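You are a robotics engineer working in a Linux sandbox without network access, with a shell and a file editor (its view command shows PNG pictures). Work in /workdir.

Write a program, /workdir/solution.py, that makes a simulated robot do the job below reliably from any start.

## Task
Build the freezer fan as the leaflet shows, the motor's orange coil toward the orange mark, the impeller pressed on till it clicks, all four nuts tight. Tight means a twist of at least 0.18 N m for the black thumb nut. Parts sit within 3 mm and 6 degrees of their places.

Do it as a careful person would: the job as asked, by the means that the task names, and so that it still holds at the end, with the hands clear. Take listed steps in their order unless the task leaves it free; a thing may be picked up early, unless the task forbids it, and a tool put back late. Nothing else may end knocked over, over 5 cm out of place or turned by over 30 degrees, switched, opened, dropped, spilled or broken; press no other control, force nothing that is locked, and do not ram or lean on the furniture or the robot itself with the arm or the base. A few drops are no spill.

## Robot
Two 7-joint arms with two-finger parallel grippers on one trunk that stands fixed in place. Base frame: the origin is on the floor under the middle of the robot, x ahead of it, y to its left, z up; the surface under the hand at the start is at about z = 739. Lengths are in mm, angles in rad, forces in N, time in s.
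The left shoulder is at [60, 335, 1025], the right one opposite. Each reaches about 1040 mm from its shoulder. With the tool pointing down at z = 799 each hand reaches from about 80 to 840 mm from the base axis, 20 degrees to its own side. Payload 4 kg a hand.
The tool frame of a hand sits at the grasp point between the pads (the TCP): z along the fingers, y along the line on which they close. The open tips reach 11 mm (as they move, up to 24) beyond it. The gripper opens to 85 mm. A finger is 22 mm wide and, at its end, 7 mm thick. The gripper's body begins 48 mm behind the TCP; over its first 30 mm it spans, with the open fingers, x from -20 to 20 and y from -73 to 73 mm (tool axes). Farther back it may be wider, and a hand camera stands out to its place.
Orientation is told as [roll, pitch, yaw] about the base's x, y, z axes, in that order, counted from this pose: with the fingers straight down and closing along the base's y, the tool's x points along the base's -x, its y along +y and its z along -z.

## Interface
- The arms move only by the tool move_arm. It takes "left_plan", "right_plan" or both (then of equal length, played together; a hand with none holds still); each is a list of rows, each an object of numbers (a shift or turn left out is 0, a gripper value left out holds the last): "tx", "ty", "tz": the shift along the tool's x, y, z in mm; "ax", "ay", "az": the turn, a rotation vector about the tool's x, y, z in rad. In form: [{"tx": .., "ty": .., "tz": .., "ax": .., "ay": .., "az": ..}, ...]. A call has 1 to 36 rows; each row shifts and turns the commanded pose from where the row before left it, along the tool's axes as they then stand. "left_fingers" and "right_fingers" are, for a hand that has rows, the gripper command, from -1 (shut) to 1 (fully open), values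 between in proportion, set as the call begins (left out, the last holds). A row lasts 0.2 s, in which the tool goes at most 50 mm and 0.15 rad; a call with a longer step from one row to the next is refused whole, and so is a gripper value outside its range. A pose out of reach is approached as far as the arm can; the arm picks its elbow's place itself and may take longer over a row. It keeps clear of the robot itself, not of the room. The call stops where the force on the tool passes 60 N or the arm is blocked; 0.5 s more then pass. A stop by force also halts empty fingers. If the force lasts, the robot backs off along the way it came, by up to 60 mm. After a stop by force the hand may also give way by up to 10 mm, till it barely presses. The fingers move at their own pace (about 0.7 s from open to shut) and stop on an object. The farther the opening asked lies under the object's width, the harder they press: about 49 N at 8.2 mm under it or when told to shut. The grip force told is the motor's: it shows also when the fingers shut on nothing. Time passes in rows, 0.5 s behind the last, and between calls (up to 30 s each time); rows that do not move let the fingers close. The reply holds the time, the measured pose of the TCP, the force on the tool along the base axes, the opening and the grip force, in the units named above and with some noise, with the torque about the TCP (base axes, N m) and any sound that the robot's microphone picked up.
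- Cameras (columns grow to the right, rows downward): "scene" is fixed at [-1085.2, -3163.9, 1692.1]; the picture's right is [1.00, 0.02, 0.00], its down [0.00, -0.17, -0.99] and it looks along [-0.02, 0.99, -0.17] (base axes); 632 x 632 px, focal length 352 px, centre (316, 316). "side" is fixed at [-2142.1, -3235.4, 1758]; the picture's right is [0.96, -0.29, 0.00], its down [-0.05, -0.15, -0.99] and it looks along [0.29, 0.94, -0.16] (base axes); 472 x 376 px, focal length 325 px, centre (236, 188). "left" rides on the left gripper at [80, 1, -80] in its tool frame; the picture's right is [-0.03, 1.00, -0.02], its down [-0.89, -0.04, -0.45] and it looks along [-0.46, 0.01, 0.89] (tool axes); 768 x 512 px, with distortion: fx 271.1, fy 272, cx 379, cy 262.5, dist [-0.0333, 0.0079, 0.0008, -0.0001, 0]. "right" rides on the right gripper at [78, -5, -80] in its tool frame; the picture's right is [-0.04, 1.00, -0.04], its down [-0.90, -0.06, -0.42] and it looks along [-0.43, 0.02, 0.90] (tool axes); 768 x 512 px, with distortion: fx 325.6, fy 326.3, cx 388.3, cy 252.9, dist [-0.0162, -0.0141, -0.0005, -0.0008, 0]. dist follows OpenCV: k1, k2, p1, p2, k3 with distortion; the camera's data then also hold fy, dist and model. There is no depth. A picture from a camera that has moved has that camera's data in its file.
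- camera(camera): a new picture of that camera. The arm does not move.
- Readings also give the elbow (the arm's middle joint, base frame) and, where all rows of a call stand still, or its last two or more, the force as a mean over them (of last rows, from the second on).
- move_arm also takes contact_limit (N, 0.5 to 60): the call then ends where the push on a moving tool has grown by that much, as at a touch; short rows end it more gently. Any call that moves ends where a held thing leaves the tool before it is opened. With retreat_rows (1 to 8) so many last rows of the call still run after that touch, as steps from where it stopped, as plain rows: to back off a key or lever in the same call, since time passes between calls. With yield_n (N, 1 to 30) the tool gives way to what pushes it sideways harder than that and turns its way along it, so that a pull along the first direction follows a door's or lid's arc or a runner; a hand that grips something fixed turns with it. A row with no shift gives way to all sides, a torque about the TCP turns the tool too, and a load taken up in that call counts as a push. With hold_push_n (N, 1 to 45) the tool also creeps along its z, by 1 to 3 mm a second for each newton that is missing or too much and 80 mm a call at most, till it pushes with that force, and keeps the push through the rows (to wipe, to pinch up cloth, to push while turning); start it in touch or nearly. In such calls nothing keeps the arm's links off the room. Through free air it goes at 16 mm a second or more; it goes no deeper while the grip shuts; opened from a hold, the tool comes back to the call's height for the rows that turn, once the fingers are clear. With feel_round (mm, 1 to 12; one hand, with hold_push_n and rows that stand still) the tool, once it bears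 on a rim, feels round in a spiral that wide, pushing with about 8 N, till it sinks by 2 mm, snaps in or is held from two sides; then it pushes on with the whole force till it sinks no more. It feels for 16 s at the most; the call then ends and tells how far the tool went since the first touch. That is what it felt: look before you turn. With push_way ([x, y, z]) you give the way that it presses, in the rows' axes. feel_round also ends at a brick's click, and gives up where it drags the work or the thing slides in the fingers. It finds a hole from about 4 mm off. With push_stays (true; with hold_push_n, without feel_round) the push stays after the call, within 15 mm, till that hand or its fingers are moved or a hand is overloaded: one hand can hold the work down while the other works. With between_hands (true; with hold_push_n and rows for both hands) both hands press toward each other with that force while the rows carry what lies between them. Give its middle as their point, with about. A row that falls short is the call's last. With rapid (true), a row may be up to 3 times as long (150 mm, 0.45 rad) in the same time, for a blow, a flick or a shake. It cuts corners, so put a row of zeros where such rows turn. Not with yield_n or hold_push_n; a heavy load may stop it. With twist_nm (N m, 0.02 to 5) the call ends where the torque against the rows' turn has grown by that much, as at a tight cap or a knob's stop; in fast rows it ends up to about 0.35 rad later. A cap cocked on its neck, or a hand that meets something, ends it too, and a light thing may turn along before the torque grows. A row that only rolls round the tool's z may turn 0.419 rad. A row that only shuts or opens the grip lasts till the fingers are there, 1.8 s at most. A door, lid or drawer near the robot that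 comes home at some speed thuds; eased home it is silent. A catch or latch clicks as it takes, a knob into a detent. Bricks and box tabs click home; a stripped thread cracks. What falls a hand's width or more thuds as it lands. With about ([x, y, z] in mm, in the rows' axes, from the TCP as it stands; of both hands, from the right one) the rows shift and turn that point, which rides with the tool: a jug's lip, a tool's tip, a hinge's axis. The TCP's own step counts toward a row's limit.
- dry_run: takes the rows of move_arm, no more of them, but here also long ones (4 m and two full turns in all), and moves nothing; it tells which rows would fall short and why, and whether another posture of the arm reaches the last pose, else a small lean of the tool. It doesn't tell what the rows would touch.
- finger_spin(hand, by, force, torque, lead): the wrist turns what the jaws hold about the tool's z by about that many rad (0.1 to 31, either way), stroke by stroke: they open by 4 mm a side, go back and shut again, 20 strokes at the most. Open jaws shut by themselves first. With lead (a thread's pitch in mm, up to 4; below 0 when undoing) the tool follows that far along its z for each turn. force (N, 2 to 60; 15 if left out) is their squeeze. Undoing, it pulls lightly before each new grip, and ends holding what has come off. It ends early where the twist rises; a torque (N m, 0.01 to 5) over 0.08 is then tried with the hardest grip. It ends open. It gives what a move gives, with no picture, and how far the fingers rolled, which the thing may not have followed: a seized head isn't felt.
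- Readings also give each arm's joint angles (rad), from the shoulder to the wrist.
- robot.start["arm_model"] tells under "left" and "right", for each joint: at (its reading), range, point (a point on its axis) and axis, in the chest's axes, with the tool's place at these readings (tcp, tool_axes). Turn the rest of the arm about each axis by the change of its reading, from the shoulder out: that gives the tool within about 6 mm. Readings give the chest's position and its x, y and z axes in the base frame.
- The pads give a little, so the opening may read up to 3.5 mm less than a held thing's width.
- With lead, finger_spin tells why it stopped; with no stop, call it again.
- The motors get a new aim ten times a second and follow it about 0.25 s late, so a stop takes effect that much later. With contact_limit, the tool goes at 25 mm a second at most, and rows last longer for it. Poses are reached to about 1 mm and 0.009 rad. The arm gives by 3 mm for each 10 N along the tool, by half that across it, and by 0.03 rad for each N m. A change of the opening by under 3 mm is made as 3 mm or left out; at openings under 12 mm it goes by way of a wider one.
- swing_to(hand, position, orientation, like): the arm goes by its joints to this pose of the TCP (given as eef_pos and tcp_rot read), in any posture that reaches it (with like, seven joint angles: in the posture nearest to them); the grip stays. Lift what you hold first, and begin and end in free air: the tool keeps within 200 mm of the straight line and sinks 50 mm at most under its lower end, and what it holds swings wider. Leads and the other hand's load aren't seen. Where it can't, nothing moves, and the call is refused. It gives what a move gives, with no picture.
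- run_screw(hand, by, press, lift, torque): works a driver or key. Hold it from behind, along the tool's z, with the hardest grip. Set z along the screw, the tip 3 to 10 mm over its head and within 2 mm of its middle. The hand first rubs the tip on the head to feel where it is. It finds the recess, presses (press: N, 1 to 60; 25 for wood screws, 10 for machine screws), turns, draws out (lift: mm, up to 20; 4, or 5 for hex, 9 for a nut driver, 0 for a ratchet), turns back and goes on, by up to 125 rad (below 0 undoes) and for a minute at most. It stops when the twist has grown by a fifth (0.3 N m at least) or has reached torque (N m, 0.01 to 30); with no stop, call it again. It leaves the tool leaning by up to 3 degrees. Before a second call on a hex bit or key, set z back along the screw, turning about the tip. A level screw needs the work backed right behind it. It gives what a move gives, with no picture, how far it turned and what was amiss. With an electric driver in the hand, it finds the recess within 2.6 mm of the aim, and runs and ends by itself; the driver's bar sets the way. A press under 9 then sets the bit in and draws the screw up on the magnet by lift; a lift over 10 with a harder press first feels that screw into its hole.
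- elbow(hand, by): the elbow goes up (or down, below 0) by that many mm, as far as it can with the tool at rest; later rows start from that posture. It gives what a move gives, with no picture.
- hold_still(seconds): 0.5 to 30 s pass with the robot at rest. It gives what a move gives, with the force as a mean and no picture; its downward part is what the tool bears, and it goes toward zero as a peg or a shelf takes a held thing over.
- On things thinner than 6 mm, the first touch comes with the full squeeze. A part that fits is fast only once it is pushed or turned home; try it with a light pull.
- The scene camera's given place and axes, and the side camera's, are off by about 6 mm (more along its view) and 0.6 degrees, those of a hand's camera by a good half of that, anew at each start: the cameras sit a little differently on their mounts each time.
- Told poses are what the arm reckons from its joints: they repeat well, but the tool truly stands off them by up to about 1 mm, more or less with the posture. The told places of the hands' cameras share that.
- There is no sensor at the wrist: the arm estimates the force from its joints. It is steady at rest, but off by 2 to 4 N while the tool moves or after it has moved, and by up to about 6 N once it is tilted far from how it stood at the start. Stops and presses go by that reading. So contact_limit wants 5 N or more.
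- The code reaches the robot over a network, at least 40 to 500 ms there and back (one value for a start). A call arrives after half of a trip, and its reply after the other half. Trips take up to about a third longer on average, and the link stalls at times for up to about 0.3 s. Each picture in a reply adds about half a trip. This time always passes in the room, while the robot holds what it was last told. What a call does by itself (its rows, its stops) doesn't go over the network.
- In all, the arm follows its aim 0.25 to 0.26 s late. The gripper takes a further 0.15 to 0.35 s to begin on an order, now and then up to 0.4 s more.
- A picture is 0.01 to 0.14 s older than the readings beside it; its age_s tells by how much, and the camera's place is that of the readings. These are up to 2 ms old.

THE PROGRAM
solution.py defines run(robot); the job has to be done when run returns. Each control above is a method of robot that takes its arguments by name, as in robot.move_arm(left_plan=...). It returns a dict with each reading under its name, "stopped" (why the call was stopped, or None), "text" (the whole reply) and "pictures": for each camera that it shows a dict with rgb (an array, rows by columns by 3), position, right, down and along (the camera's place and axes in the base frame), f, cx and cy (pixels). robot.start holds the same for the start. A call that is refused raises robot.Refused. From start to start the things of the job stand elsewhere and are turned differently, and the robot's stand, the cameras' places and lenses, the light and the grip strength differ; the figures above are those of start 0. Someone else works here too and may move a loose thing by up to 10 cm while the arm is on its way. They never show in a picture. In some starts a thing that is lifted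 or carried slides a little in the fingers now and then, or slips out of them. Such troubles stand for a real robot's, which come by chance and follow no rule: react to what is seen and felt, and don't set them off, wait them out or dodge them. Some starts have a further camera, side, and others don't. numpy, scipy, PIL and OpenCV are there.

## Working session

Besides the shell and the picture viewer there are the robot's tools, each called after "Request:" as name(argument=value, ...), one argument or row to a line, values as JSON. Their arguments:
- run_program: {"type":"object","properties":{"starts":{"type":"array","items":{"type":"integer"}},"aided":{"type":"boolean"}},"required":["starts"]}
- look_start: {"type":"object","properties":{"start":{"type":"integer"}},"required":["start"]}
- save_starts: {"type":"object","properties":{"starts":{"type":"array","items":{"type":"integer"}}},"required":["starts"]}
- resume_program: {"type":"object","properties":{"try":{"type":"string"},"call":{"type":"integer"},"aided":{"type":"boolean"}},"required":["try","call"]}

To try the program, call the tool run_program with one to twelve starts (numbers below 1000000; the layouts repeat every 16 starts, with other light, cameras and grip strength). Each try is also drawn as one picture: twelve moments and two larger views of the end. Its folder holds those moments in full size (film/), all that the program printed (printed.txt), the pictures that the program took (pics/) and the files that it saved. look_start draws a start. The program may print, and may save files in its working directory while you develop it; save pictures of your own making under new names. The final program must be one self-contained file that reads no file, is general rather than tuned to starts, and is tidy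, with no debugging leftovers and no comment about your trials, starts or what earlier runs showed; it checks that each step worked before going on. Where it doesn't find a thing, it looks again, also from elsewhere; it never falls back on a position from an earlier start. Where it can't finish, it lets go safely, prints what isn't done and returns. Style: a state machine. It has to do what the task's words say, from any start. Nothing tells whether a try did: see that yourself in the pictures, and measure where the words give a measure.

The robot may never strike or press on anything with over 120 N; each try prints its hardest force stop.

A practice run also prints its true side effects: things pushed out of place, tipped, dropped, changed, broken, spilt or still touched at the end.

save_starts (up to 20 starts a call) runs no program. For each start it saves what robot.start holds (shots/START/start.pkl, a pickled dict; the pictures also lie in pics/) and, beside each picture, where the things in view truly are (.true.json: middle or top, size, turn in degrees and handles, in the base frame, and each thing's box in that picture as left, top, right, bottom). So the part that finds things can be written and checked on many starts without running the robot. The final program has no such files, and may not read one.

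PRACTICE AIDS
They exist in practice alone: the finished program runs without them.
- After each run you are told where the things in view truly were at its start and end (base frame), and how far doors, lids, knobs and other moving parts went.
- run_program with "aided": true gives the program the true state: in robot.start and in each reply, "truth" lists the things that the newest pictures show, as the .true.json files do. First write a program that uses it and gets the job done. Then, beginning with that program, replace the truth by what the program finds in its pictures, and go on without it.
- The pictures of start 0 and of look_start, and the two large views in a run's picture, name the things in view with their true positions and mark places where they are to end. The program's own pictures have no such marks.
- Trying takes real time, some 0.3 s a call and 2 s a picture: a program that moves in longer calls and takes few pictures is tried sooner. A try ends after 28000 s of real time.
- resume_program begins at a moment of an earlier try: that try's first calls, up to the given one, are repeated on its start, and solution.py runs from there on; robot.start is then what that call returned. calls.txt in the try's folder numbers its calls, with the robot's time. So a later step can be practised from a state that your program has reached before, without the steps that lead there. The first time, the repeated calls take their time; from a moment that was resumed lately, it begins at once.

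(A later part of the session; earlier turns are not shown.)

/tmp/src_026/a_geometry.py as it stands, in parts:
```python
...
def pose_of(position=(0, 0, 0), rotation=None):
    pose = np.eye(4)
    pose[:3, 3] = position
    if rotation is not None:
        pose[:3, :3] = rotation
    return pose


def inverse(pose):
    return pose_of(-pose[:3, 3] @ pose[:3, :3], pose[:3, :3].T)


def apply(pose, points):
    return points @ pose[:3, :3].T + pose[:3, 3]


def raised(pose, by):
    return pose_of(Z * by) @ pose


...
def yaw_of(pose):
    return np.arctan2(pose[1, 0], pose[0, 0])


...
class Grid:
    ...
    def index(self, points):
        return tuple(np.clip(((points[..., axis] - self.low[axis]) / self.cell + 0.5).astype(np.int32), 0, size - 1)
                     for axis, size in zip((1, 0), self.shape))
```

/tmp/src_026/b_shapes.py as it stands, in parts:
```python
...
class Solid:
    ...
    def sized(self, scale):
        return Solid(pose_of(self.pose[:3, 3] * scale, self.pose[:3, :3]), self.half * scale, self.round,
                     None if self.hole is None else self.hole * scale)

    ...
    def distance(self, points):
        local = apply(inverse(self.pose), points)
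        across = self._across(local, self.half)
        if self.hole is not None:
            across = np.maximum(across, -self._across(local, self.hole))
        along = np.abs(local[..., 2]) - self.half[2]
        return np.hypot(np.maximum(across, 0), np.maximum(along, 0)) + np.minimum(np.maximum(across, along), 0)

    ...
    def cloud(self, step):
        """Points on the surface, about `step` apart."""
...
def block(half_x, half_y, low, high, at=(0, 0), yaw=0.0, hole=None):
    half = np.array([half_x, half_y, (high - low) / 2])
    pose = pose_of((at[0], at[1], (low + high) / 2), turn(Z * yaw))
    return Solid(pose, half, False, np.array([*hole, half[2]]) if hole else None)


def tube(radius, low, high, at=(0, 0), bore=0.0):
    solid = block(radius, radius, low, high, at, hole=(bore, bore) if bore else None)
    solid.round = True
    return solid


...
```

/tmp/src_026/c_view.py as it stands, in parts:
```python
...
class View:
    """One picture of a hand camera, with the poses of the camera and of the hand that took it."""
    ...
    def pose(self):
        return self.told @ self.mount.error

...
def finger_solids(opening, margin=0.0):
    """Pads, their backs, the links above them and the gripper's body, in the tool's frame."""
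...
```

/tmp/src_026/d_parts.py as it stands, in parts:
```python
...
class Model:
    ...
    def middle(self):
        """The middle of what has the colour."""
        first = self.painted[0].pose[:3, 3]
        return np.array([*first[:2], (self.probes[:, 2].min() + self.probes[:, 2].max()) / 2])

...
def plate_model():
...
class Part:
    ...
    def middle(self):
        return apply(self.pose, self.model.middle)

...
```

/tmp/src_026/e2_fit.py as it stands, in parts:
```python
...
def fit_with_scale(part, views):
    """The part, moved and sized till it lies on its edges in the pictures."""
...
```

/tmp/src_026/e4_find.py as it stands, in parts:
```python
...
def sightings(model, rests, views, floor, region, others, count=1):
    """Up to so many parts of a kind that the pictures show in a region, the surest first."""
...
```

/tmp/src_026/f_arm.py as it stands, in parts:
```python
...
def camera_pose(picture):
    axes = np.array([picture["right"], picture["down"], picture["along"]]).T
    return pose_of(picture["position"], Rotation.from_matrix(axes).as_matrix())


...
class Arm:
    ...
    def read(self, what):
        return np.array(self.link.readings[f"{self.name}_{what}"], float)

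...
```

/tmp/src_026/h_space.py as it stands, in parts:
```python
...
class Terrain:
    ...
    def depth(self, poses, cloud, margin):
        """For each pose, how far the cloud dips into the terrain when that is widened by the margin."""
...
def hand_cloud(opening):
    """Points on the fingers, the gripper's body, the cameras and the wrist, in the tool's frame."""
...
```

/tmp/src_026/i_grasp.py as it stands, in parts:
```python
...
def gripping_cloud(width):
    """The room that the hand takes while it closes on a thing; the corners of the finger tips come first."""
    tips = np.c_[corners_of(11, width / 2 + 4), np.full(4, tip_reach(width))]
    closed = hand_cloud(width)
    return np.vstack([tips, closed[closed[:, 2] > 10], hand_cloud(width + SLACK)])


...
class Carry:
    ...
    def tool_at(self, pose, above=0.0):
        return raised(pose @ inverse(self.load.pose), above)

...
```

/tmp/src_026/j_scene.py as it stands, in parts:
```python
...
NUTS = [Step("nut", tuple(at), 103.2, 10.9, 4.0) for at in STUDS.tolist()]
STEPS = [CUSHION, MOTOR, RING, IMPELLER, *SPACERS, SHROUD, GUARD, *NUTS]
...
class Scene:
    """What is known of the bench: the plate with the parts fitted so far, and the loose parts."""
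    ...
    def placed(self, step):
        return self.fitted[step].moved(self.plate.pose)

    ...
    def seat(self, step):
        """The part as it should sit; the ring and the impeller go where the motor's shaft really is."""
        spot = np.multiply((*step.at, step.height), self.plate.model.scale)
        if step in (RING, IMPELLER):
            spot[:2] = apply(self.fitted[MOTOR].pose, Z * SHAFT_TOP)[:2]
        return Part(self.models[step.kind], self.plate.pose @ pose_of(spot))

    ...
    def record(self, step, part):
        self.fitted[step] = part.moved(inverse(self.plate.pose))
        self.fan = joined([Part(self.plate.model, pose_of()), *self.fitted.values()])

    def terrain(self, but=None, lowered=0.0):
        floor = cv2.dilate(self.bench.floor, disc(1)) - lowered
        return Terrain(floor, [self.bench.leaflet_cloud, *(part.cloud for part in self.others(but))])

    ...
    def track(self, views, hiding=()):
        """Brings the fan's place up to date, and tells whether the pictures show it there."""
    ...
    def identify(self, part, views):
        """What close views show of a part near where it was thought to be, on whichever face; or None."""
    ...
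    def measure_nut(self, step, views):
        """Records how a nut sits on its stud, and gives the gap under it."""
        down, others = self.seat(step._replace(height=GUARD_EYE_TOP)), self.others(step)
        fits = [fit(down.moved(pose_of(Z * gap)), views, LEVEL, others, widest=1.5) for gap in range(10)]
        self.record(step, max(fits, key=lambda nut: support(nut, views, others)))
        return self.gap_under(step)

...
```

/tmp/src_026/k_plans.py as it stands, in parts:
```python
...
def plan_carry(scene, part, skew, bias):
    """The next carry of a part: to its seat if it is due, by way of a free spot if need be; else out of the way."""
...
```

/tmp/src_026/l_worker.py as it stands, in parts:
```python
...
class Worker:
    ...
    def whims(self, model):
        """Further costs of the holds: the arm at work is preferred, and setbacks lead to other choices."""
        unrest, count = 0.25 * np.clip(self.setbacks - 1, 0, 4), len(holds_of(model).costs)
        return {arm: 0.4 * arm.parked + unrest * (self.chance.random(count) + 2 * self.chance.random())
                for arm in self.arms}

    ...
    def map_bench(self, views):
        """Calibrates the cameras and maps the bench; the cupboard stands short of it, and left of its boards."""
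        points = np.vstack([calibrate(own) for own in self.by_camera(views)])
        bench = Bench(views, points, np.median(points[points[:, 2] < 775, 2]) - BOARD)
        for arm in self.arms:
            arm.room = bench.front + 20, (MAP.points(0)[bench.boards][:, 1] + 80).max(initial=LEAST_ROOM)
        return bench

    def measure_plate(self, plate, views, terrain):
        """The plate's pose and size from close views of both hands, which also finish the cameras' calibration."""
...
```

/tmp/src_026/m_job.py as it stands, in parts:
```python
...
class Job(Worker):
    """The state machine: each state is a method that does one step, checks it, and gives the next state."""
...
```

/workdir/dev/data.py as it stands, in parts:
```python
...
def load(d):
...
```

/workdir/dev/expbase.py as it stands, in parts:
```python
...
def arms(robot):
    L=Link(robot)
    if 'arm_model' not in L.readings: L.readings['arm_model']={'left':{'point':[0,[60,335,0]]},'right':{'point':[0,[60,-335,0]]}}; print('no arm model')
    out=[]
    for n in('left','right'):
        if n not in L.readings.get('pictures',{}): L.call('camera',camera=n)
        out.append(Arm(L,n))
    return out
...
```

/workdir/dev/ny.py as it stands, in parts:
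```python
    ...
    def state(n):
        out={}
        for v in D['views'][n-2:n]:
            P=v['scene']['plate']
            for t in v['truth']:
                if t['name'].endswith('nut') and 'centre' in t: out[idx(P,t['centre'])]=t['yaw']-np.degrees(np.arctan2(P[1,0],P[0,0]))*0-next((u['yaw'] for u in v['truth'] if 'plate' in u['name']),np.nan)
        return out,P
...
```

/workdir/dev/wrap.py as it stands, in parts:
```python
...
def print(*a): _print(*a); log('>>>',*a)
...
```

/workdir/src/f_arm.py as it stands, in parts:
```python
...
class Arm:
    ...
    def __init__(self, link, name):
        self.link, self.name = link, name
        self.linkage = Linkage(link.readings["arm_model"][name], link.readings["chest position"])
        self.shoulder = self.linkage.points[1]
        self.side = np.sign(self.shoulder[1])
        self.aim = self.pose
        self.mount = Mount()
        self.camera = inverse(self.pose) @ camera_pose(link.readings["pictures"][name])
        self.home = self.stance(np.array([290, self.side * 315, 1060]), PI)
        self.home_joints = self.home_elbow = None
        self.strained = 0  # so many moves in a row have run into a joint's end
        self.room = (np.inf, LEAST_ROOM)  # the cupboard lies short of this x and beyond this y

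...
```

View /tmp/s417.png

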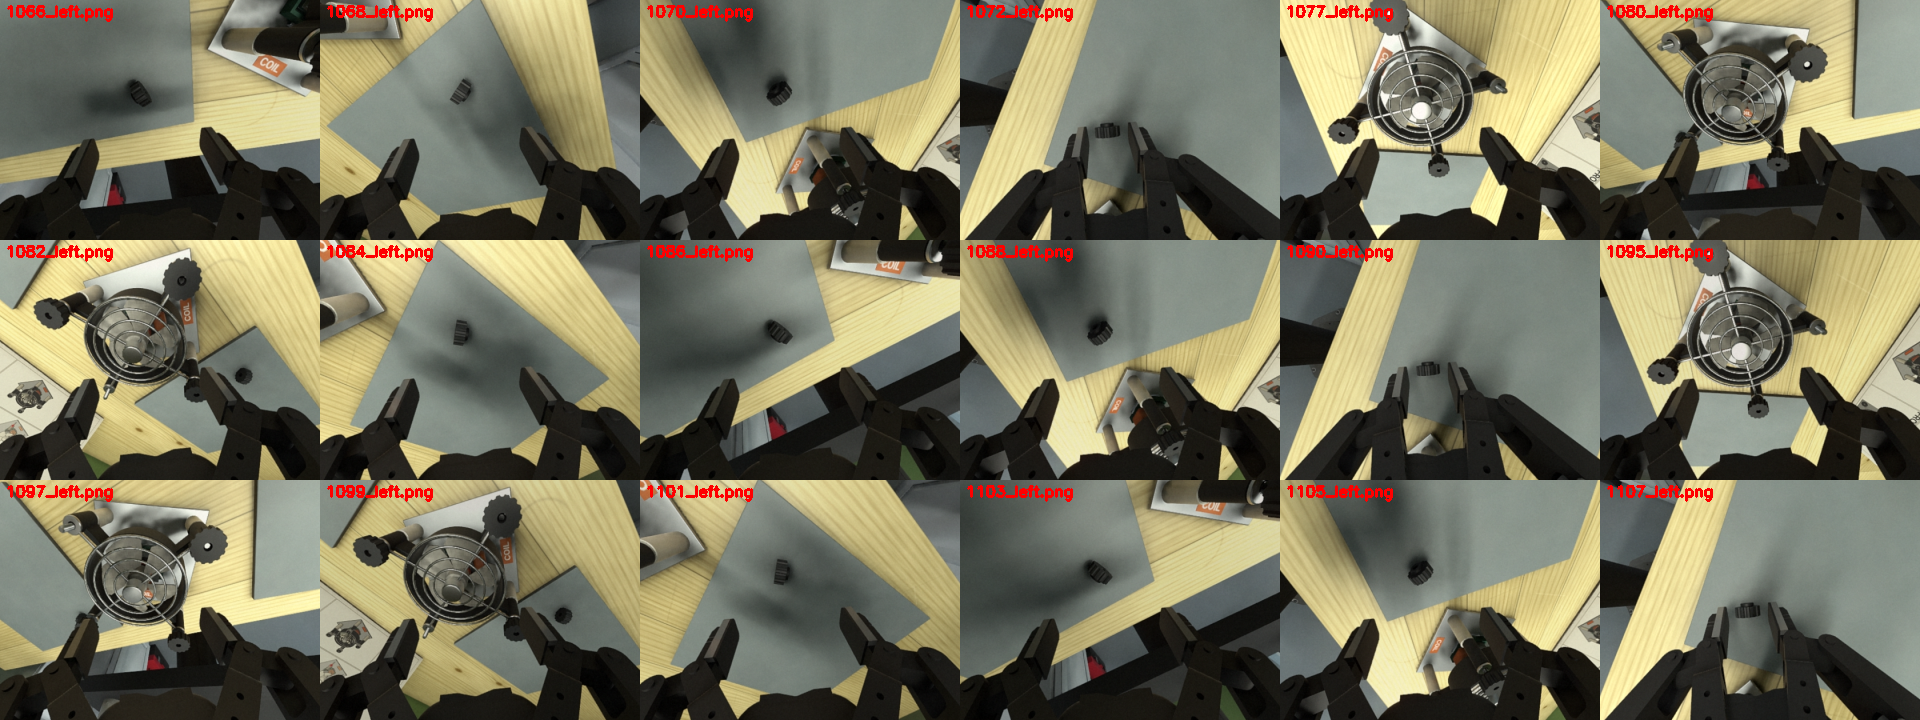

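```bash
cd /workdir && cat src/h_space.py src/j_scene.py dev/resume.py; cat runs/028_start417/pics/1107_left.json
```

```text
# ------------------------------------------------------------------------------------- free space


class Terrain:
    """The height of whatever stands on the bench. What keeps above it can also come and go straight up."""
    grid = Grid(1.5)

    def __init__(self, floor, clouds):
        self.maps = {0: np.float32(floor)[MAP.index(self.grid.points(0))]}
        for cloud in clouds:
            np.maximum.at(self.maps[0], self.grid.index(cloud), cloud[:, 2].astype(np.float32))

    def widened(self, margin):
        if margin not in self.maps:
            step = min(margin, 6)
            self.maps[margin] = cv2.dilate(self.widened(margin - step), disc(step / self.grid.cell))
        return self.maps[margin]

    def depth(self, poses, cloud, margin):
        """For each pose, how far the cloud dips into the terrain when that is widened by the margin."""
        heights, depths = self.widened(margin), [np.zeros(0)]
        cloud = np.c_[cloud, np.ones(len(cloud))].astype(np.float32)
        for first in range(0, len(poses), 200):
            points = cloud @ np.asarray(poses[first:first + 200], np.float32)[:, :3].transpose(0, 2, 1)
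            depths.append((heights[self.grid.index(points)] - points[..., 2]).max(1))
        return np.concatenate(depths)


@cache
def hand_cloud(opening):
    """Points on the fingers, the gripper's body, the cameras and the wrist, in the tool's frame."""
    body = [block(16, 18, -100, -66, (80, 0)), block(30, 10, -140, -85, (60, 0)), block(45, 48, -185, -130, (35, 0)),
            tube(48, -WRIST_TO_TCP - 40, -150)]
    solids = finger_solids(opening) + [solid.grown(4.0) for solid in body]
    return np.vstack([solid.cloud(4.0) if solid.pose[2, 3] > tip_reach(opening) - 30 else
                      solid.grown(2.0).cloud(7.0 if solid.pose[2, 3] > -100 else 20.0) for solid in solids])


def at_height(pose, z):
    return raised(pose, z - pose[2, 3])


def overpass(arm, start, goal, terrain, cloud, step):
    """Poses that go up, over all that is in the way with room to spare, and down to the goal."""
    poses = np.array([start, *arm.route(start, goal, step)])
    poses[1:-1, 1, 3] -= np.maximum(arm.trespass(poses[1:-1]), 0)
    needed = poses[:, 2, 3] + terrain.depth(poses, cloud, 18) + 14
    gone = norm(poses[:, :2, 3] - start[:2, 3]) + 4.0 * np.arange(len(poses))
    needed = (needed - 0.4 * np.maximum(np.abs(gone - gone[:, None]) - 1.5 * step, 0)).max(1)
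    needed = np.minimum(np.maximum.accumulate(needed), np.maximum.accumulate(needed[::-1])[::-1])
    poses[:, 2, 3] = np.maximum(poses[:, 2, 3], needed)
    rise, sink = [[poses[end]] * 2 * int(poses[end, 2, 3] > pose[2, 3] + 1) for end, pose in ((0, start), (-1, goal))]
    return [*rise, *poses[1:], *sink[1:], goal]


def travel(arm, goal, terrain, load=None, opening=None):
    """Takes the hand, and the load given in its frame, over the terrain; the fingers move once it is clear."""
    clouds = [hand_cloud(round(width)) for width in {arm.opening, arm.opening if opening is None else opening}]
    step = 25.0 if load else 45.0
    poses = overpass(arm, arm.aim, goal, terrain, np.vstack(clouds + ([load.cloud[::3]] if load else [])), 0.85 * step)
    if opening is not None and norm(poses[0][:2, 3] - arm.aim[:2, 3]) < 0.1 and abs(opening - arm.opening) > 3:
        arm.move(poses[0], step=step)
    arm.move(*poses, step=step, opening=opening)


LEANS = [np.zeros(3)] + [polar(size, angle) for size in (0.22, 0.45, 0.7) for angle in np.arange(10) * TAU / 10]
SIGHT = turn(-Y * 0.38) @ Z


def stances(arm, position):
    return np.array([arm.stance(position, roll, lean) for roll in np.linspace(0.8, TAU - 0.8, 13) for lean in LEANS])


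def eased(arm, pose, lift=0.0):
    """The pose, with its lean changed no more than it takes for the arm to reach it."""
    roll, lean = arm.roll_and_lean(pose)
    poses = np.array([arm.stance(pose[:3, 3], roll, lean + 0.6 * change) for change in LEANS])
    return poses[arm.reaches(poses, lift).argmax()]


def lean_of(poses):
    return np.arccos(-poses[..., 2, 2].clip(-1, 1))


def outlook(arm, target, distance, terrain, earlier=()):
    """A free pose that shows the target clear of the open fingers, from another side than the earlier views."""
    ranges = distance + np.array([0, 30, 70, 120, 200])
    poses = np.repeat(stances(arm, target), len(ranges), 0)
    ranges, sights = np.resize(ranges, len(poses)), poses[:, :3, :3] @ SIGHT
    poses[:, :3, 3] = target - ranges[:, None] * sights - poses[:, :3, :3] @ arm.camera[:3, 3]
    free = arm.reaches(poses, 30)
    free[free] = terrain.depth(poses[free], hand_cloud(WIDE_OPEN)[::3], 18) < -15
    if not free.any():
        return None
    cost = (3 * np.maximum(np.arccos(-sights[:, 2]) - 0.5, 0) + 0.3 * lean_of(poses) + ranges / 90
            + 0.15 * norm(rotvec_of(inverse(arm.aim) @ poses)) + norm(poses[:, :3, 3] - arm.aim[:3, 3]) / 1500)
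    if earlier:
        cost -= 2.5 * np.minimum(np.min([norm(sights - unit(target - view.eye)) for view in earlier], 0), 0.75)
    return poses[np.where(free, cost, np.inf).argmin()]


HAND_BALLS = np.array([(0, 0, 10, 30), (0, 20, -25, 30), (0, -20, -25, 30), (0, 32, -55, 36), (0, -32, -55, 36),
                       (0, 0, -85, 48), (0, 0, -120, 52), (0, 0, -170, 62), (0, 0, -235, 60), (0, 0, -310, 65),
                       (80, 0, -85, 32), (55, 0, -150, 55)])


def balls(arm, poses):
    """For each pose, balls that cover the hand and the forearm: their middles and radii."""
    wrist, shares = wrist_of(poses)[:, None], np.linspace(0.2, 1, 5)[:, None]
    hand = HAND_BALLS[:, :3] @ poses[:, :3, :3].transpose(0, 2, 1) + poses[:, None, :3, 3]
    middles = np.hstack([hand, wrist + shares * (arm.posture(poses).elbow[:, None] - wrist)])
    return middles, np.broadcast_to(np.r_[HAND_BALLS[:, 3], 55 + 50 * shares[:, 0]], middles.shape[:2])


def clearances(arm, poses, other_arm, other_poses):
    """For each pose of one arm, the gap to the other arm in the nearest of its poses."""
    middles, radii = balls(other_arm, other_poses)
    return np.array([(norm(own[:, None, None] - middles) - size[:, None, None] - radii).min()
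                     for own, size in zip(*balls(arm, poses))])


# ------------------------------------------------------------------------------------------- scene

# A step names a seat in the plate's frame; `entry` is how far over the seat the part first meets what guides it,
# and `play` how far over or under the seat it may come to rest.
Step = namedtuple("Step", "kind at height entry play", defaults=[1.8])

CUSHION = Step("cushion", (0, 0), PLATE_TOP, 3.5)
MOTOR = Step("motor", (0, 0), 10.9, 10.0)
RING = Step("drip ring", (0, 0), 48.6, 29.3)
IMPELLER = Step("impeller", (0, 0), 61.4, 16.5, 2.6)
SPACERS = [Step("spacer", tuple(at), PLATE_TOP, 107.2) for at in STUDS.tolist()]
SHROUD = Step("shroud", (0, 0), 56.9, 57.2)
GUARD = Step("guard", (0, 0), 93.7, 20.4)
NUTS = [Step("nut", tuple(at), 103.2, 10.9, 4.0) for at in STUDS.tolist()]
STEPS = [CUSHION, MOTOR, RING, IMPELLER, *SPACERS, SHROUD, GUARD, *NUTS]
KIT = (shroud_model, guard_model, impeller_model, motor_model, cushion_model, ring_model, nut_model, spacer_model)

GUARD_EYE_TOP = 96.6


def footprint(parts):
    mask = np.zeros(MAP.shape, np.uint8)
    for part in parts:
        mask[MAP.index(part.cloud)] = 1
    return cv2.dilate(mask, disc(2)) > 0


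def room_in(mask):
    """For each cell, how far it is to the edge of the mask."""
    return MAP.cell * ndimage.distance_transform_edt(mask)


def marked_side(plate, views):
    """The plate, turned so that its orange mark lies where the model has it."""
    spots = np.array([(MARK[0] + x, MARK[1] + y, PLATE_TOP) for x in range(-18, 19, 3) for y in (-6, -3, 0, 3, 6)])
    poses, tints, oranges = plate.pose @ plate.model.turns, [view.tint("orange") for view in views], []
    for pose in poses:
        points = apply(pose, spots * plate.model.scale)
        oranges.append(np.concatenate([sample(tint, view.project(points)[None])[0, view.shows(points)]
                                       for view, tint in zip(views, tints)]).mean())
    second, best = np.argsort(oranges)[-2:]
    if not oranges[best] > oranges[second] + 0.1:
        raise Setback("the orange mark was not seen")
    return Part(plate.model, poses[best])


class Scene:
    """What is known of the bench: the plate with the parts fitted so far, and the loose parts."""

    def __init__(self, bench, plate):
        self.bench, self.plate = bench, plate
        self.models = {model.name: model for model in (make().sized(plate.model.scale) for make in KIT)}
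        self.fitted = {}  # for each step done, its part in the plate's frame
        self.fan = plate.model  # the plate and those parts as one model
        self.loose = []
        self.mistaken = []  # sightings that a closer look did not bear out

    @property
    def due(self):
        """The steps of which one comes next."""
        left = [step for step in STEPS if step not in self.fitted]
        return [step for step in left if step.kind == left[0].kind]

    def missing(self, kind):
        return (sum(step.kind == kind and step not in self.fitted for step in STEPS)
                - sum(part.model.name == kind for part in self.loose))

    def placed(self, step):
        return self.fitted[step].moved(self.plate.pose)

    def others(self, but=None):
        """All parts but one, which is given as itself or by its step."""
        fitted = [self.placed(step) for step in self.fitted if step is not but]
        return [part for part in (self.plate, *fitted, *self.loose) if part is not but]

    def seat(self, step):
        """The part as it should sit; the ring and the impeller go where the motor's shaft really is."""
        spot = np.multiply((*step.at, step.height), self.plate.model.scale)
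        if step in (RING, IMPELLER):
            spot[:2] = apply(self.fitted[MOTOR].pose, Z * SHAFT_TOP)[:2]
        return Part(self.models[step.kind], self.plate.pose @ pose_of(spot))

    def on_stud(self, step):
        """A nut as far down as it was last seen, and right on its stud's axis."""
        return Part(self.models[step.kind], at_height(self.seat(step).pose, self.placed(step).pose[2, 3]))

    def record(self, step, part):
        self.fitted[step] = part.moved(inverse(self.plate.pose))
        self.fan = joined([Part(self.plate.model, pose_of()), *self.fitted.values()])

    def terrain(self, but=None, lowered=0.0):
        floor = cv2.dilate(self.bench.floor, disc(1)) - lowered
        return Terrain(floor, [self.bench.leaflet_cloud, *(part.cloud for part in self.others(but))])

    def overhead(self):
        """A terrain for travel: any loose part may stand anywhere, and the fan counts as a block."""
        heights = [self.models[step.kind].cloud[:, 2].max() for step in STEPS if step not in self.fitted]
        roof = block(80, 80, STUD_TOP, STUD_TOP + 3).sized(self.plate.model.scale)
        return Terrain(np.full(MAP.shape, self.bench.level + BOARD + max([30, *heights])),
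                       [self.bench.leaflet_cloud, apply(self.plate.pose, roof.cloud(4.0))])

    def floor(self):
        """A map of the levels that a loose part can lie on, the fan's own tops among them."""
        tops = self.bench.floor
        for part in (self.plate, *(self.placed(step) for step in (MOTOR, GUARD) if step in self.fitted)):
            np.maximum.at(tops, MAP.index(part.cloud), np.float32(part.cloud[:, 2]))
        return cv2.morphologyEx(cv2.morphologyEx(tops, cv2.MORPH_CLOSE, disc(3)), cv2.MORPH_OPEN, disc(5))

    def track(self, views, hiding=()):
        """Brings the fan's place up to date, and tells whether the pictures show it there."""
        level = self.bench.level + views[0].mount.rise
        start = pose_of((*self.plate.pose[:2, 3], level), turn(Z * yaw_of(self.plate.pose)))
        others = [*self.loose, *hiding]
        fan = fit(Part(self.fan, start), views, SLID, others)
        score = support(fan, views, others)
        if score < SEEN + 0.1:
            fan, score = refit(Part(self.fan, start), views, others, SLID)
        if score > SEEN - 0.05:
            self.plate = Part(self.plate.model, fan.pose)
        return score > SEEN - 0.05

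    def trace(self, views):
        """Finds the fan again after it has been moved some way."""
        across = np.arange(-120, 121, 3.0)
        shifts = list(itertools.product(across, across, [0]))
        guesses = [fit(best_match([Part(self.fan, self.plate.pose @ spun(yaw))], shifts, views), views, SLID)
                   for yaw in np.linspace(-0.76, 0.76, 39)]
        self.plate = Part(self.plate.model, max(guesses, key=lambda guess: support(guess, views)).pose)
        return self.track(views)

    def identify(self, part, views):
        """What close views show of a part near where it was thought to be, on whichever face; or None."""
        others, floor = self.others(part), self.floor()
        spot = np.array([*part.middle[:2], floor[MAP.index(part.middle)]])
        guesses = [part, *(lay_near(part.model, rest, spot, views, floor) for rest in part.model.faces)]
        fits = [refit(guess, views, others) for guess in guesses]
        best, score = max(fits, key=lambda pair: likelihood(pair[0], views, others, part.model.doubt))
        best = levelled(best, views, others)
        sunk = floor[MAP.index(best.middle)] + views[0].mount.rise - best.foot
        if 0 < sunk < 4.5 and best.upright:
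            best = fit(best.moved(pose_of(Z * sunk)), views, GROUNDED, others, widest=1.5)
        return best if score > SEEN else None

    def sits(self, step, part):
        """Whether a part is on a step's seat."""
        offs = inverse(self.seat(step).pose) @ part.pose @ part.model.turns
        off = offs[norm(rotvec_of(offs)).argmin()]
        turned = tilt_of(off) if part.model.fold > 4 else norm(rotvec_of(off))
        return norm(off[:2, 3]) < 2.5 and abs(off[2, 3]) < step.play + 0.7 and turned < 0.09

    def seated(self, step, views):
        """The part that the views show on a step's seat, or None."""
        guess, others = self.seat(step), self.others(step)
        if step is IMPELLER:
            guess = best_match([guess.turned(Z * yaw) for yaw in np.arange(0, TAU / 5, 0.02)], [(0, 0, 0)], views)
        part, score = refit(guess, views, others, RESTING)
        part = levelled(part, views, others)
        return part if score > SEEN - 0.04 and self.sits(step, part) else None

    def gap_under(self, step):
        """The gap between a nut and the guard, as it was last seen."""
        return self.fitted[step].pose[2, 3] - GUARD_EYE_TOP * self.plate.model.scale

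    def measure_nut(self, step, views):
        """Records how a nut sits on its stud, and gives the gap under it."""
        down, others = self.seat(step._replace(height=GUARD_EYE_TOP)), self.others(step)
        fits = [fit(down.moved(pose_of(Z * gap)), views, LEVEL, others, widest=1.5) for gap in range(10)]
        self.record(step, max(fits, key=lambda nut: support(nut, views, others)))
        return self.gap_under(step)

    def take_stock(self, views, region):
        """Forgets the loose parts that are gone from a region, and looks there for all that are missing."""
        again = [self.seen_again(part, views) if region[MAP.index(part.middle)] else part for part in self.loose]
        self.loose, floor = list(filter(None, again)), self.floor()
        for kind, model in self.models.items():
            if count := self.missing(kind):
                taken = footprint([*self.loose, *(part for part in self.mistaken if part.model is model)])
                self.loose += sightings(model, model.faces, views, floor, region & ~taken, self.others(), count)
        self.loose.sort(key=lambda part: part.upright)

    def seen_again(self, part, views):
        """The part where the views show it, near its old place; or None if it is gone."""
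        near, others = best_views(views, part.middle), self.others(part)
        part = fit(part, near, RESTING, others)
        return part if not near or support(part, near, others) > SEEN - 0.1 else None

    def free_spots(self, part, count=3):
        """Level spots with room around them, where a part can be set down and either hand can take it up again."""
        cells, floor = MAP.points(0), self.bench.floor
        clear = hull(self.bench.boards) & self.bench.top & ~footprint(self.others(part))
        spare = room_in(clear & self.bench.boards) + room_in(clear & ~self.bench.boards) - part.model.radius
        cost = np.where(spare > 3, norm(cells[..., :2] - (480, 0)) / 100 - np.minimum(spare, 45) / 10, np.inf)
        spots = []
        while len(spots) < count and np.isfinite(cost.min()):
            best = np.unravel_index(cost.argmin(), MAP.shape)
            spots.append(cells[best] + Z * floor[best])
            cost[norm(cells - cells[best]) < 110] = np.inf
        return spots


_S0=_pk.load(open('/workdir/shots/0/start.pkl','rb'))
def run(robot):
    def when(rc): return next(float(l.split()[1]) for l in open(f'/workdir/runs/{rc[0]}/calls.txt') if l.split()[0]==str(rc[1]))
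    RUN,CALL=min(POINTS,key=lambda rc:abs(when(rc)-robot.start['time_s']))
    D=_pk.load(open(f'/workdir/runs/{RUN}/state.pkl','rb'))
    j=Job.__new__(Job); j.link=Link(robot); j.arms=[]
    for a in D['arms']:
        arm=Arm.__new__(Arm); vars(arm).update(a); arm.mount=Mount(a['mount']); arm.link=j.link; arm.aim=arm.pose; arm.strained=0; arm.linkage=Linkage(_S0['arm_model'][arm.name],_S0['chest position']); j.arms.append(arm)
    j.arms[1].room=j.arms[0].room
    bench=Bench.__new__(Bench); vars(bench).update(D['bench']); bench.leaflet=Solid(**bench.leaflet); vars(bench).setdefault('board',9.0)
    b=dict(D['states'])[CALL]; _D.n=CALL
    S=j.scene=Scene(bench,Part(plate_model().sized(b['scale']),b['plate']))
    S.loose=[Part(S.models[k],p) for k,p in b['loose']]
    for k,p in b['fitted'].items(): S.record(STEPS[k],Part(S.models[STEPS[k].kind],b['plate']@p))
    j.chance=np.random.default_rng(0); j.carry=j.part=j.step=None; j.setbacks=j.choices=0; j.clicked=b['clicked']
    j.slides=b.get('slides',1); j.rounds=dict(zip(NUTS[::2]+NUTS[1::2],b.get('rounds',[0]*4)))
    for a,r in zip(j.arms,D.get('rises',(0,0))): a.mount.rise=r
    j.survey=j.choose; _D.job=j
    if 'experiment' in globals(): experiment(j)
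    else: j.run()
{"position": [483.9, 165.4, 912.9], "right": [0.9147, 0.4042, 0.0028], "down": [0.4042, -0.9147, -0.0083], "along": [-0.0009, 0.0087, -1.0], "f": 256.6, "cx": 364.0, "cy": 262.2, "fy": 256.1, "dist": [0.0185, -0.0097, 0.0003, -0.0006, 0], "model": "radial", "age_s": 0.128}
```

```bash
cd /workdir && cat > /tmp/h417.py <<'E'
import glob,json,numpy as np,sys
r=sys.argv[1]; lo=int(sys.argv[2])
calls=[l.split() for l in open(f'runs/{r}/calls.txt') if l.split()[0].isdigit()]
js=sorted(glob.glob(f'runs/{r}/pics/*.json'),key=lambda p:int(p.split('/')[-1].split('_')[0]))
js=[j for j in js if not j.split('/')[-1].startswith('000')]
cams=[i for i,c in enumerate(calls) if c[3]=='camera']
print(len(js),len(cams))
for k,(i,j) in enumerate(zip(cams,js)):
    if i<lo: continue
    nxt=cams[k+1] if k+1<len(cams) else len(calls)
    if nxt-i>3:
        d=json.load(open(j)); z=0.89*np.array(d['along'])-0.45*np.array(d['down']); x=-0.46*np.array(d['along'])-0.89*np.array(d['down'])
        tcp=np.array(d['position'])-80*x+80*z
        print(calls[i][0],j.split('/')[-1],tcp.round(),z.round(2),[(calls[m][3][:2],round(float(calls[m][1])-float(calls[m-1][1]),1)) for m in range(i+1,nxt)])
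E
python /tmp/h417.py 028_start417 470; grep -n "def nut_model" -A16 src/d_parts.py; grep -n "def tip_reach" -B1 -A22 src/*.py | cut -d- -f3-
```

```text
390 390
485 537_right.json [ 532. -161.  778.] [-0.12  0.85 -0.5 ] [('mo', 1.2), ('mo', 2.5), ('mo', 2.0), ('mo', 6.7)]
490 542_right.json [441.  43. 793.] [ 0.52  0.06 -0.85] [('mo', 1.5), ('mo', 2.0), ('mo', 2.1), ('mo', 1.3), ('mo', 2.4)]
503 556_right.json [464.  42. 799.] [ 0.02  0.09 -0.99] [('mo', 1.2), ('mo', 2.6), ('mo', 2.2), ('mo', 3.9)]
508 561_right.json [497. 145. 801.] [ 0.08  0.01 -0.99] [('mo', 1.5), ('mo', 2.3), ('mo', 2.0), ('mo', 6.1), ('mo', 3.1)]
518 571_left.json [491. 176. 826.] [ 0.18  0.01 -0.98] [('mo', 3.0), ('mo', 7.8), ('mo', 1.3)]
522 575_left.json [497. 134. 805.] [-0.19  0.41 -0.89] [('mo', 1.3), ('mo', 2.8), ('mo', 1.5), ('mo', 2.7)]
540 594_right.json [ 471. -447.  798.] [-0.05 -0.05 -0.99] [('mo', 1.1), ('mo', 2.3), ('mo', 2.0), ('mo', 5.7)]
547 601_right.json [481. -56. 888.] [ 0.02 -0.07 -0.99] [('mo', 1.9), ('mo', 2.8), ('mo', 2.0), ('mo', 1.1), ('mo', 2.1)]
565 620_right.json [ 534. -360.  798.] [-0.03 -0.06 -0.99] [('mo', 1.2), ('mo', 2.4), ('mo', 2.6), ('mo', 4.5)]
572 627_right.json [ 587. -110.  887.] [ 0.02 -0.07 -0.99] [('mo', 1.9), ('mo', 2.9), ('mo', 2.1), ('mo', 1.1), ('mo', 2.8)]
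588 643_right.json [ 559. -423.  799.] [-0.04 -0.06 -0.99] [('mo', 1.2), ('mo', 2.4), ('mo', 2.1), ('mo', 6.5)]
595 651_right.json [536.  49. 888.] [ 0.03 -0.06 -1.  ] [('mo', 2.0), ('mo', 2.8), ('mo', 2.1), ('mo', 1.2), ('mo', 2.7)]
610 666_left.json [492. 176. 827.] [ 0.18  0.   -0.98] [('mo', 6.0), ('sw', 2.1), ('mo', 5.6)]
614 670_right.json [504. 135. 808.] [-0.17  0.45 -0.88] [('mo', 1.2), ('mo', 1.3), ('mo', 1.3), ('mo', 2.7)]
623 680_right.json [541. -28. 889.] [ 0.14  0.08 -0.98] [('mo', 4.6), ('sw', 2.6), ('mo', 3.1)]
634 691_right.json [503. 136. 807.] [-0.16  0.44 -0.88] [('mo', 1.2), ('mo', 1.5), ('mo', 1.3), ('mo', 3.3)]
643 700_right.json [544. -27. 890.] [ 0.15  0.11 -0.98] [('mo', 5.3), ('sw', 2.9), ('mo', 3.1)]
654 712_right.json [503. 136. 806.] [-0.18  0.45 -0.87] [('mo', 1.2), ('mo', 1.3), ('mo', 1.3), ('mo', 3.5)]
663 721_right.json [542. -28. 890.] [ 0.14  0.09 -0.98] [('mo', 4.5), ('sw', 2.7), ('mo', 2.5)]
710 769_left.json [491. 177. 826.] [ 0.18  0.   -0.98] [('mo', 6.0), ('sw', 2.7), ('mo', 5.5)]
714 773_right.json [504. 135. 806.] [-0.18  0.44 -0.88] [('mo', 1.2), ('mo', 1.4), ('mo', 1.3), ('mo', 2.6)]
723 782_right.json [541. -27. 889.] [ 0.14  0.08 -0.98] [('mo', 4.6), ('sw', 3.0), ('mo', 3.1)]
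731 790_left.json [492. 177. 827.] [ 0.18  0.   -0.98] [('mo', 5.9), ('sw', 2.7), ('mo', 5.5)]
735 794_right.json [502. 136. 808.] [-0.18  0.44 -0.87] [('mo', 1.2), ('mo', 1.4), ('mo', 1.3), ('mo', 2.6)]
744 804_right.json [541. -28. 889.] [ 0.14  0.08 -0.98] [('mo', 4.5), ('sw', 2.6), ('mo', 3.2)]
752 812_left.json [491. 176. 827.] [ 0.18  0.01 -0.98] [('mo', 5.9), ('sw', 2.6), ('mo', 5.5)]
756 816_right.json [501. 136. 805.] [-0.17  0.44 -0.88] [('mo', 1.2), ('mo', 1.2), ('mo', 1.3), ('mo', 2.7)]
765 825_right.json [541. -28. 889.] [ 0.14  0.08 -0.98] [('mo', 4.7), ('sw', 2.6), ('mo', 2.1)]
811 872_left.json [492. 177. 826.] [ 0.18  0.   -0.98] [('mo', 5.5), ('sw', 2.0), ('mo', 5.5)]
815 876_right.json [503. 135. 806.] [-0.18  0.44 -0.88] [('mo', 1.1), ('mo', 1.2), ('mo', 1.3), ('mo', 2.6)]
824 885_right.json [541. -27. 890.] [ 0.14  0.08 -0.98] [('mo', 4.4), ('sw', 3.1), ('mo', 3.0)]
832 893_left.json [491. 176. 827.] [ 0.18  0.   -0.98] [('mo', 6.8), ('sw', 2.5), ('mo', 5.5)]
836 898_right.json [505. 134. 805.] [-0.17  0.44 -0.88] [('mo', 1.1), ('mo', 1.4), ('mo', 1.3), ('mo', 2.6)]
845 907_right.json [545. -27. 890.] [ 0.15  0.11 -0.98] [('mo', 5.4), ('sw', 2.9), ('mo', 3.0)]
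853 915_left.json [492. 177. 827.] [ 0.18  0.   -0.98] [('mo', 5.7), ('sw', 2.6), ('mo', 5.5)]
857 919_right.json [502. 135. 805.] [-0.18  0.44 -0.88] [('mo', 1.2), ('mo', 1.3), ('mo', 1.3), ('mo', 2.6)]
866 928_right.json [541. -27. 889.] [ 0.14  0.08 -0.98] [('mo', 4.3), ('sw', 2.7), ('mo', 2.3)]
914 977_left.json [497. 134. 805.] [-0.18  0.41 -0.89] [('mo', 1.2), ('mo', 1.4), ('mo', 1.3), ('mo', 2.7)]
931 994_left.json [498. 135. 805.] [-0.18  0.41 -0.89] [('mo', 1.3), ('mo', 1.4), ('mo', 1.3), ('mo', 2.6)]
946 1009_left.json [477. 132. 826.] [ 0.26 -0.12 -0.95] [('el', 4.3), ('mo', 3.9), ('mo', 5.5)]
950 1014_right.json [505. 134. 806.] [-0.17  0.46 -0.87] [('mo', 1.2), ('mo', 1.2), ('mo', 1.4), ('mo', 2.7)]
959 1023_right.json [542. -27. 889.] [ 0.14  0.08 -0.98] [('mo', 4.6), ('sw', 3.1), ('mo', 2.2)]
979 1043_left.json [750.  77. 949.] [ 0.15 -0.13 -0.98] [('mo', 4.3), ('sw', 2.4), ('mo', 2.5)]
1008 1072_left.json [498. 135. 805.] [-0.17  0.42 -0.89] [('mo', 1.2), ('mo', 1.4), ('mo', 1.3), ('mo', 2.6)]
1025 1090_left.json [498. 134. 817.] [-0.18  0.41 -0.89] [('mo', 1.2), ('mo', 1.9), ('mo', 1.3), ('mo', 2.6)]
1042 1107_left.json [498. 134. 805.] [-0.18  0.42 -0.89] [('mo', 1.2), ('mo', 1.3), ('el', 2.8), ('mo', 5.2)]
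167:def nut_model():
168-    return Model("nut", "black", [tube(13.3, 3.5, 14.9, bore=3.2)], [tube(8, 0, 3.5, bore=3.2)],
169-                 [circle(13.7, 4.2), circle(13.6, 14.8), rod(14.1, 4, 14.9), circle(3.05, 15, count=24),
170-                  circle(3.05, 0, count=24), circle(8, 0, count=20)],
171-                 [((0, 0, 9.2), X, 26.4, 0.0), ((0, 0, 7.4), Z, 14.9, 1.0)],
172-                 rests=(Y * PI / 2, Y * PI), doubt=-0.08)
173-
174-
175-def pads_model():
176-    """The edges of the wide open pads that a hand's camera sees, in the tool's frame."""
177-    ends = [[(11, 49.14, -24), (11, 49.14, 5)], [(11, 44.07, -24), (11, 44.07, 5)],
178-            [(-10.68, 42.5, -24), (-10.68, 42.5, 5)], [(11, 44.5, -26.8), (11, 48.5, -26.8)],
179-            [(11, 43.5, 7.13), (11, 48.5, 7.13)], [(6, 42.5, 10.38), (-6, 42.5, 10.38)]]
180-    edges = [line(pair * (1, side, 1), step=norm(pair[1] - pair[0]) / 10)
181-             for pair in np.array(ends) for side in (1, -1)]
182-    return Model("pads", "black", [tube(39, -150, -75)], [], edges, [])
183-

src/c_view.py:115:def tip_reach(opening):
    """How far the finger tips stand out beyond the TCP; the fingers swing on links 55 mm long."""
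    return 24.6 - 55 + np.sqrt(55 ** 2 - (opening / 2 - 6.3) ** 2)


def finger_solids(opening, margin=0.0):
    """Pads, their backs, the links above them and the gripper's body, in the tool's frame."""
    tip, pad, solids = tip_reach(opening), opening / 2, []
    for half_x, inner, outer, low, high in ((11, pad, pad + 7, -38, 0), (7.5, pad + 7, pad + 10, -38, -3),
                                            (7.5, pad + 7, pad + 14, -38, -12), (14, pad, pad + 24, -56, -36),
                                            (19.5, pad, pad + 20, -62, -38), (20, 10.5, min(pad + 42, 73), -80, -56)):
        solids += [block(half_x + margin, (outer - inner) / 2 + margin, tip + low, tip + high + margin,
                         (0, side * (inner + outer) / 2)) for side in (1, -1)]
    return solids + [block(20, 73, -90, -48), tube(39, -150, -75)]
```

```bash
cd /workdir && cat src/b_shapes.py | sed -n 1,60p; sed -n 1,60p src/c_view.py; ls runs/028_start417/pics | head -12; ls shots | head -40 | tr '\n' ' '
```

```text
# ------------------------------------------------------------------------------------------ shapes


@dataclass
class Solid:
    """A box, or a cylinder about its own z; `hole` is the half size of an opening right through along z."""
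    pose: np.ndarray
    half: np.ndarray
    round: bool = False
    hole: np.ndarray = None

    def sized(self, scale):
        return Solid(pose_of(self.pose[:3, 3] * scale, self.pose[:3, :3]), self.half * scale, self.round,
                     None if self.hole is None else self.hole * scale)

    def grown(self, by):
        return Solid(self.pose, np.maximum(self.half + by, 0.1), self.round,
                     None if self.hole is None else self.hole + (-by, -by, by))

    def _across(self, points, half):
        if self.round:
            return norm(points[..., :2]) - half[0]
        beyond = np.abs(points[..., :2]) - half[:2]
        return norm(np.maximum(beyond, 0)) + np.minimum(beyond.max(-1), 0)

    def distance(self, points):
        local = apply(inverse(self.pose), points)
        across = self._across(local, self.half)
        if self.hole is not None:
            across = np.maximum(across, -self._across(local, self.hole))
        along = np.abs(local[..., 2]) - self.half[2]
        return np.hypot(np.maximum(across, 0), np.maximum(along, 0)) + np.minimum(np.maximum(across, along), 0)

    def _span(self, eye, rays, half):
        low, high = (-half - eye) / rays, (half - eye) / rays
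        enter, leave = np.minimum(low, high).max(1), np.maximum(low, high).min(1)
        if self.round:
            flat = (rays[:, :2] ** 2).sum(1)
            middle = -(rays[:, :2] @ eye[:2]) / flat
            reach = np.sqrt(np.maximum(middle ** 2 - (eye[:2] @ eye[:2] - half[0] ** 2) / flat, 0))
            enter, leave = np.maximum(enter, middle - reach), np.minimum(leave, middle + reach)
        return np.maximum(np.minimum(leave, 1) - np.maximum(enter, 0), 0)

    def crossed(self, eye, points):
        """How much material lies on the way from the eye to each point."""
        rays = (points - eye) @ self.pose[:3, :3] + 1e-7
        eye = apply(inverse(self.pose), eye)
        share = self._span(eye, rays, self.half)
        if self.hole is not None:
            share = share - self._span(eye, rays, self.hole)
        return share * norm(rays)

    def cloud(self, step):
        """Points on the surface, about `step` apart."""
        def spread(half):
            return np.linspace(-half, half, int(np.ceil(2 * half / step)) + 1)
        if self.round:
            inner = 0.0 if self.hole is None else self.hole[0]
            radii = (inner + self.half[0]) / 2 + spread((self.half[0] - inner) / 2)
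            points = np.vstack([polar(r, np.linspace(0, TAU, int(TAU * r / step) + 3)[1:], z)
# ---------------------------------------------------------------------------------------- pictures


@dataclass(eq=False)
class Mount:
    """What all pictures of a hand camera share."""
    error: np.ndarray = field(default_factory=pose_of)  # how it truly stands against its told pose
    rise: float = 0.0  # by so much its arm reckons things higher than both arms do on average


class View:
    """One picture of a hand camera, with the poses of the camera and of the hand that took it."""

    def __init__(self, picture, mount, told, tool, opening):
        self.rgb = np.ascontiguousarray(picture["rgb"], np.uint8)
        self.focal = np.array([picture["f"], picture.get("fy", picture["f"])], float)
        self.centre = np.array([picture["cx"], picture["cy"]], float)
        self.dist = np.array(picture.get("dist", np.zeros(5)), float)
        self.picture, self.mount, self.told, self.tool, self.opening = picture, mount, told, tool, opening

    @property
    def pose(self):
        return self.told @ self.mount.error

    @property
    def eye(self):
        return self.pose[:3, 3]

    def project(self, points):
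        local = (points - self.eye) @ self.pose[:3, :3]
        depth = np.maximum(local[..., 2], 1.0)
        x, y = local[..., 0] / depth, local[..., 1] / depth
        k1, k2, p1, p2, k3 = self.dist
        r2 = x * x + y * y
        gain = 1 + r2 * (k1 + r2 * (k2 + r2 * k3))
        flat = np.stack([x * gain + 2 * p1 * x * y + p2 * (r2 + 2 * x * x),
                         y * gain + 2 * p2 * x * y + p1 * (r2 + 2 * y * y)], -1)
        faithful = (depth > 10) & (r2 < 3.0) & (1 + r2 * (3 * k1 + 5 * k2 * r2) > 0.7)
        return np.where(faithful[..., None], flat * self.focal + self.centre, -99.0)

    def gains(self, points):
        """The pixels by which each point's image moves for a mm along x, y and z."""
        return 10 * (self.project(points[:, None] + 0.1 * np.eye(3)) - self.project(points)[:, None]).transpose(0, 2, 1)

    def rays(self, pixels):
        """Directions through the pixels, in the camera's own axes."""
        matrix = np.array([[self.focal[0], 0, self.centre[0]], [0, self.focal[1], self.centre[1]], [0, 0, 1]])
        flat = cv2.undistortPointsIter(np.asarray(pixels, float).reshape(-1, 1, 2), matrix, self.dist,
                                       None, None, (cv2.TERM_CRITERIA_COUNT, 20, 0))[:, 0]
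        return np.c_[flat, np.ones(len(flat))]

    def framed(self, pixels):
        return ((pixels > 4) & (pixels < np.array(self.rgb.shape[1::-1]) - 5)).all(-1)

    @cached_property
    def unhidden(self):
        """A mask of the pixels that the hand itself does not cover."""
        height, width = self.rgb.shape[:2]
        pixels = np.dstack(np.meshgrid(np.arange(1.5, width, 4), np.arange(1.5, height, 4)))
        camera = inverse(self.tool) @ self.pose
000_left.json
000_left.png
000_right.json
000_right.png
000_scene.json
000_scene.png
000_side.json
000_side.png
008_left.json
008_left.png
015_left.json
015_left.png
0 1 10 100 1006 11 12 13 14 15 16 19 2 20 22 24 3 31 32 38 4 5 5000 6 7 77777 8 9 999999 
```

Request:
save_starts(
  starts=[417],
)

```text
shots/417: start.pkl, pics/000_scene.true.json, pics/000_right.true.json, pics/000_left.true.json, pics/000_side.true.json
```

```bash
cd /workdir && cat > dev/rebuild417.py <<'E'
# builds runs/028_start417/state.pkl (for dev/resume.py) from the run's pictures
import glob,json,pickle,time
exec(''.join(open(f).read() for f in sorted(glob.glob('src/*.py'))))
np.set_printoptions(precision=2,suppress=True,linewidth=200)
R='runs/028_start417'
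class Rb: start=pickle.load(open('shots/417/start.pkl','rb'))
j=Job(Rb)
js=[p for p in sorted(glob.glob(R+'/pics/*.json'),key=lambda p:int(p.split('/')[-1].split('_')[0])) if not p.split('/')[-1].startswith('000')]
def view(p):
    d=json.load(open(p)); d['rgb']=cv2.imread(p[:-5]+'.png')[...,::-1]; arm=j.arms['right' in p.split('/')[-1]]
    c=camera_pose(d); return View(d,arm.mount,c,c@inverse(arm.camera),85.0)
vs=[view(p) for p in js[:40]]
views=vs[:30]; j.map_bench(vs[:12]); bench=j.map_bench(views); model=plate_model().sized(0.96)
plates=sightings(model,model.faces,views,bench.floor,bench.top,[])
it=iter([vs[30:35],vs[35:40]]); j.views_of=lambda *a:next(it)
plate=j.measure_plate(fit_with_scale(plates[0],views),views,None); bench.level=plate.pose[2,3]
print(plate.pose,np.degrees(yaw_of(plate.pose)),plate.model.scale)
plate=Part(plate.model,pose_of((566,-28,bench.level),plate.pose[:3,:3]))
S=j.scene=Scene(bench,plate)
for st in STEPS:
    if st not in NUTS or S.seat(st).middle[0]<630: S.record(st,S.seat(st))
by={p.split('/')[-1].split('_')[0]:p for p in js}
fv=[view(by[k]) for k in ('1095','1097','1099')]; print('track',S.track(fv),S.plate.pose[:3,3])
for st in NUTS:
    if st in S.fitted: print(S.measure_nut(st,fv),S.placed(st).middle)
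nv=[view(by[k]) for k in ('1101','1103','1105')]
nut=S.identify(Part(S.models['nut'],pose_of((494,152,745))),nv); print(nut.pose,nut.middle); S.loose=[nut]
brief=dict(plate=S.plate.pose,scale=S.plate.model.scale,fitted={STEPS.index(k):v.pose for k,v in S.fitted.items()},loose=[('nut',nut.pose)],clicked=True,slides=1,rounds=[0]*4)
b={k:(vars(v) if k=='leaflet' else v) for k,v in vars(bench).items() if k!='leaflet_cloud'}
old=pickle.load(open('runs/025_start321/state.pkl','rb'))['arms']
for a,o in zip(j.arms,old): a.home_joints,a.home_elbow=o['home_joints'],o['home_elbow']
pickle.dump(dict(bench=b,views=[],states=[(c,brief) for c in (602,1046)],rises=[a.mount.rise for a in j.arms],arms=[{k:(v.error if k=='mount' else v) for k,v in vars(a).items() if k not in('link','linkage')} for a in j.arms]),open(R+'/state.pkl','wb'))
t=time.time(); c=plan_carry(S,nut,0,j.whims(nut.model)); tool=c.tool_at(c.origin); print(c.arm.name,c.cost,tool[:3,3],tool[:3,2],time.time()-t)
fan=Part(S.fan,S.plate.pose)
body=[block(16,18,-100,-66,(80,0)),block(30,10,-140,-85,(60,0)),block(45,48,-185,-130,(35,0)),tube(48,-350,-150)]
for up in (0,10,20,30,40):
    pts=apply(inverse(raised(tool,up)),fan.cloud); ds=np.array([s.distance(pts) for s in finger_solids(36)+body]); k,i=np.unravel_index(ds.argmin(),ds.shape)
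    print(up,ds.min().round(1),k,pts[i],fan.cloud[i])
print(len(hand_cloud(36)),[S.terrain(nut).depth(tool[None],gripping_cloud(26),m) for m in (1.5,4.5,12)])
E
python dev/rebuild417.py; sed -n '595,606p' runs/028_start417/calls.txt | tr '\n' ';'; sed -n 60,75p src/b_shapes.py
```

```text
[[ -0.45   0.89  -0.   643.77]
 [ -0.89  -0.45  -0.   -44.47]
 [ -0.     0.     1.   730.18]
 [  0.     0.     0.     1.  ]] -116.93472948877462 0.9674631536793941
track True [566.19 -27.57 730.84]
6.301827603055216 [ 592.21 -108.26  839.39]
5.282408291398696 [539.74  53.22 838.58]
5.944682999492187 [485.15 -54.17 839.04]
595 1397.7 s camera;596 1399.7 s move_arm;597 1402.5 s move_arm;598 1404.6 s move_arm;599 1405.8 s move_arm;600 1408.5 s move_arm;601 1408.6 s camera;602 1412.5 s move_arm;603 1412.7 s camera;604 1420.0 s move_arm;605 1423.1 s move_arm;606 1423.2 s camera;            points = np.vstack([polar(r, np.linspace(0, TAU, int(TAU * r / step) + 3)[1:], z)
                                for r in radii for z in spread(self.half[2])])
        else:
            points = np.array(list(itertools.product(*map(spread, self.half))))
        points = apply(self.pose, points)
        return points[np.abs(self.distance(points)) < 0.01]


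def block(half_x, half_y, low, high, at=(0, 0), yaw=0.0, hole=None):
    half = np.array([half_x, half_y, (high - low) / 2])
    pose = pose_of((at[0], at[1], (low + high) / 2), turn(Z * yaw))
    return Solid(pose, half, False, np.array([*hole, half[2]]) if hole else None)


def tube(radius, low, high, at=(0, 0), bore=0.0):
    solid = block(radius, radius, low, high, at, hole=(bore, bore) if bore else None)Traceback (most recent call last):
  File "/workdir/dev/rebuild417.py", line 27, in <module>
    nut=S.identify(Part(S.models['nut'],pose_of((494,152,745))),nv); print(nut.pose,nut.middle); S.loose=[nut]
                                                                           ^^^^^^^^
AttributeError: 'NoneType' object has no attribute 'pose'
```

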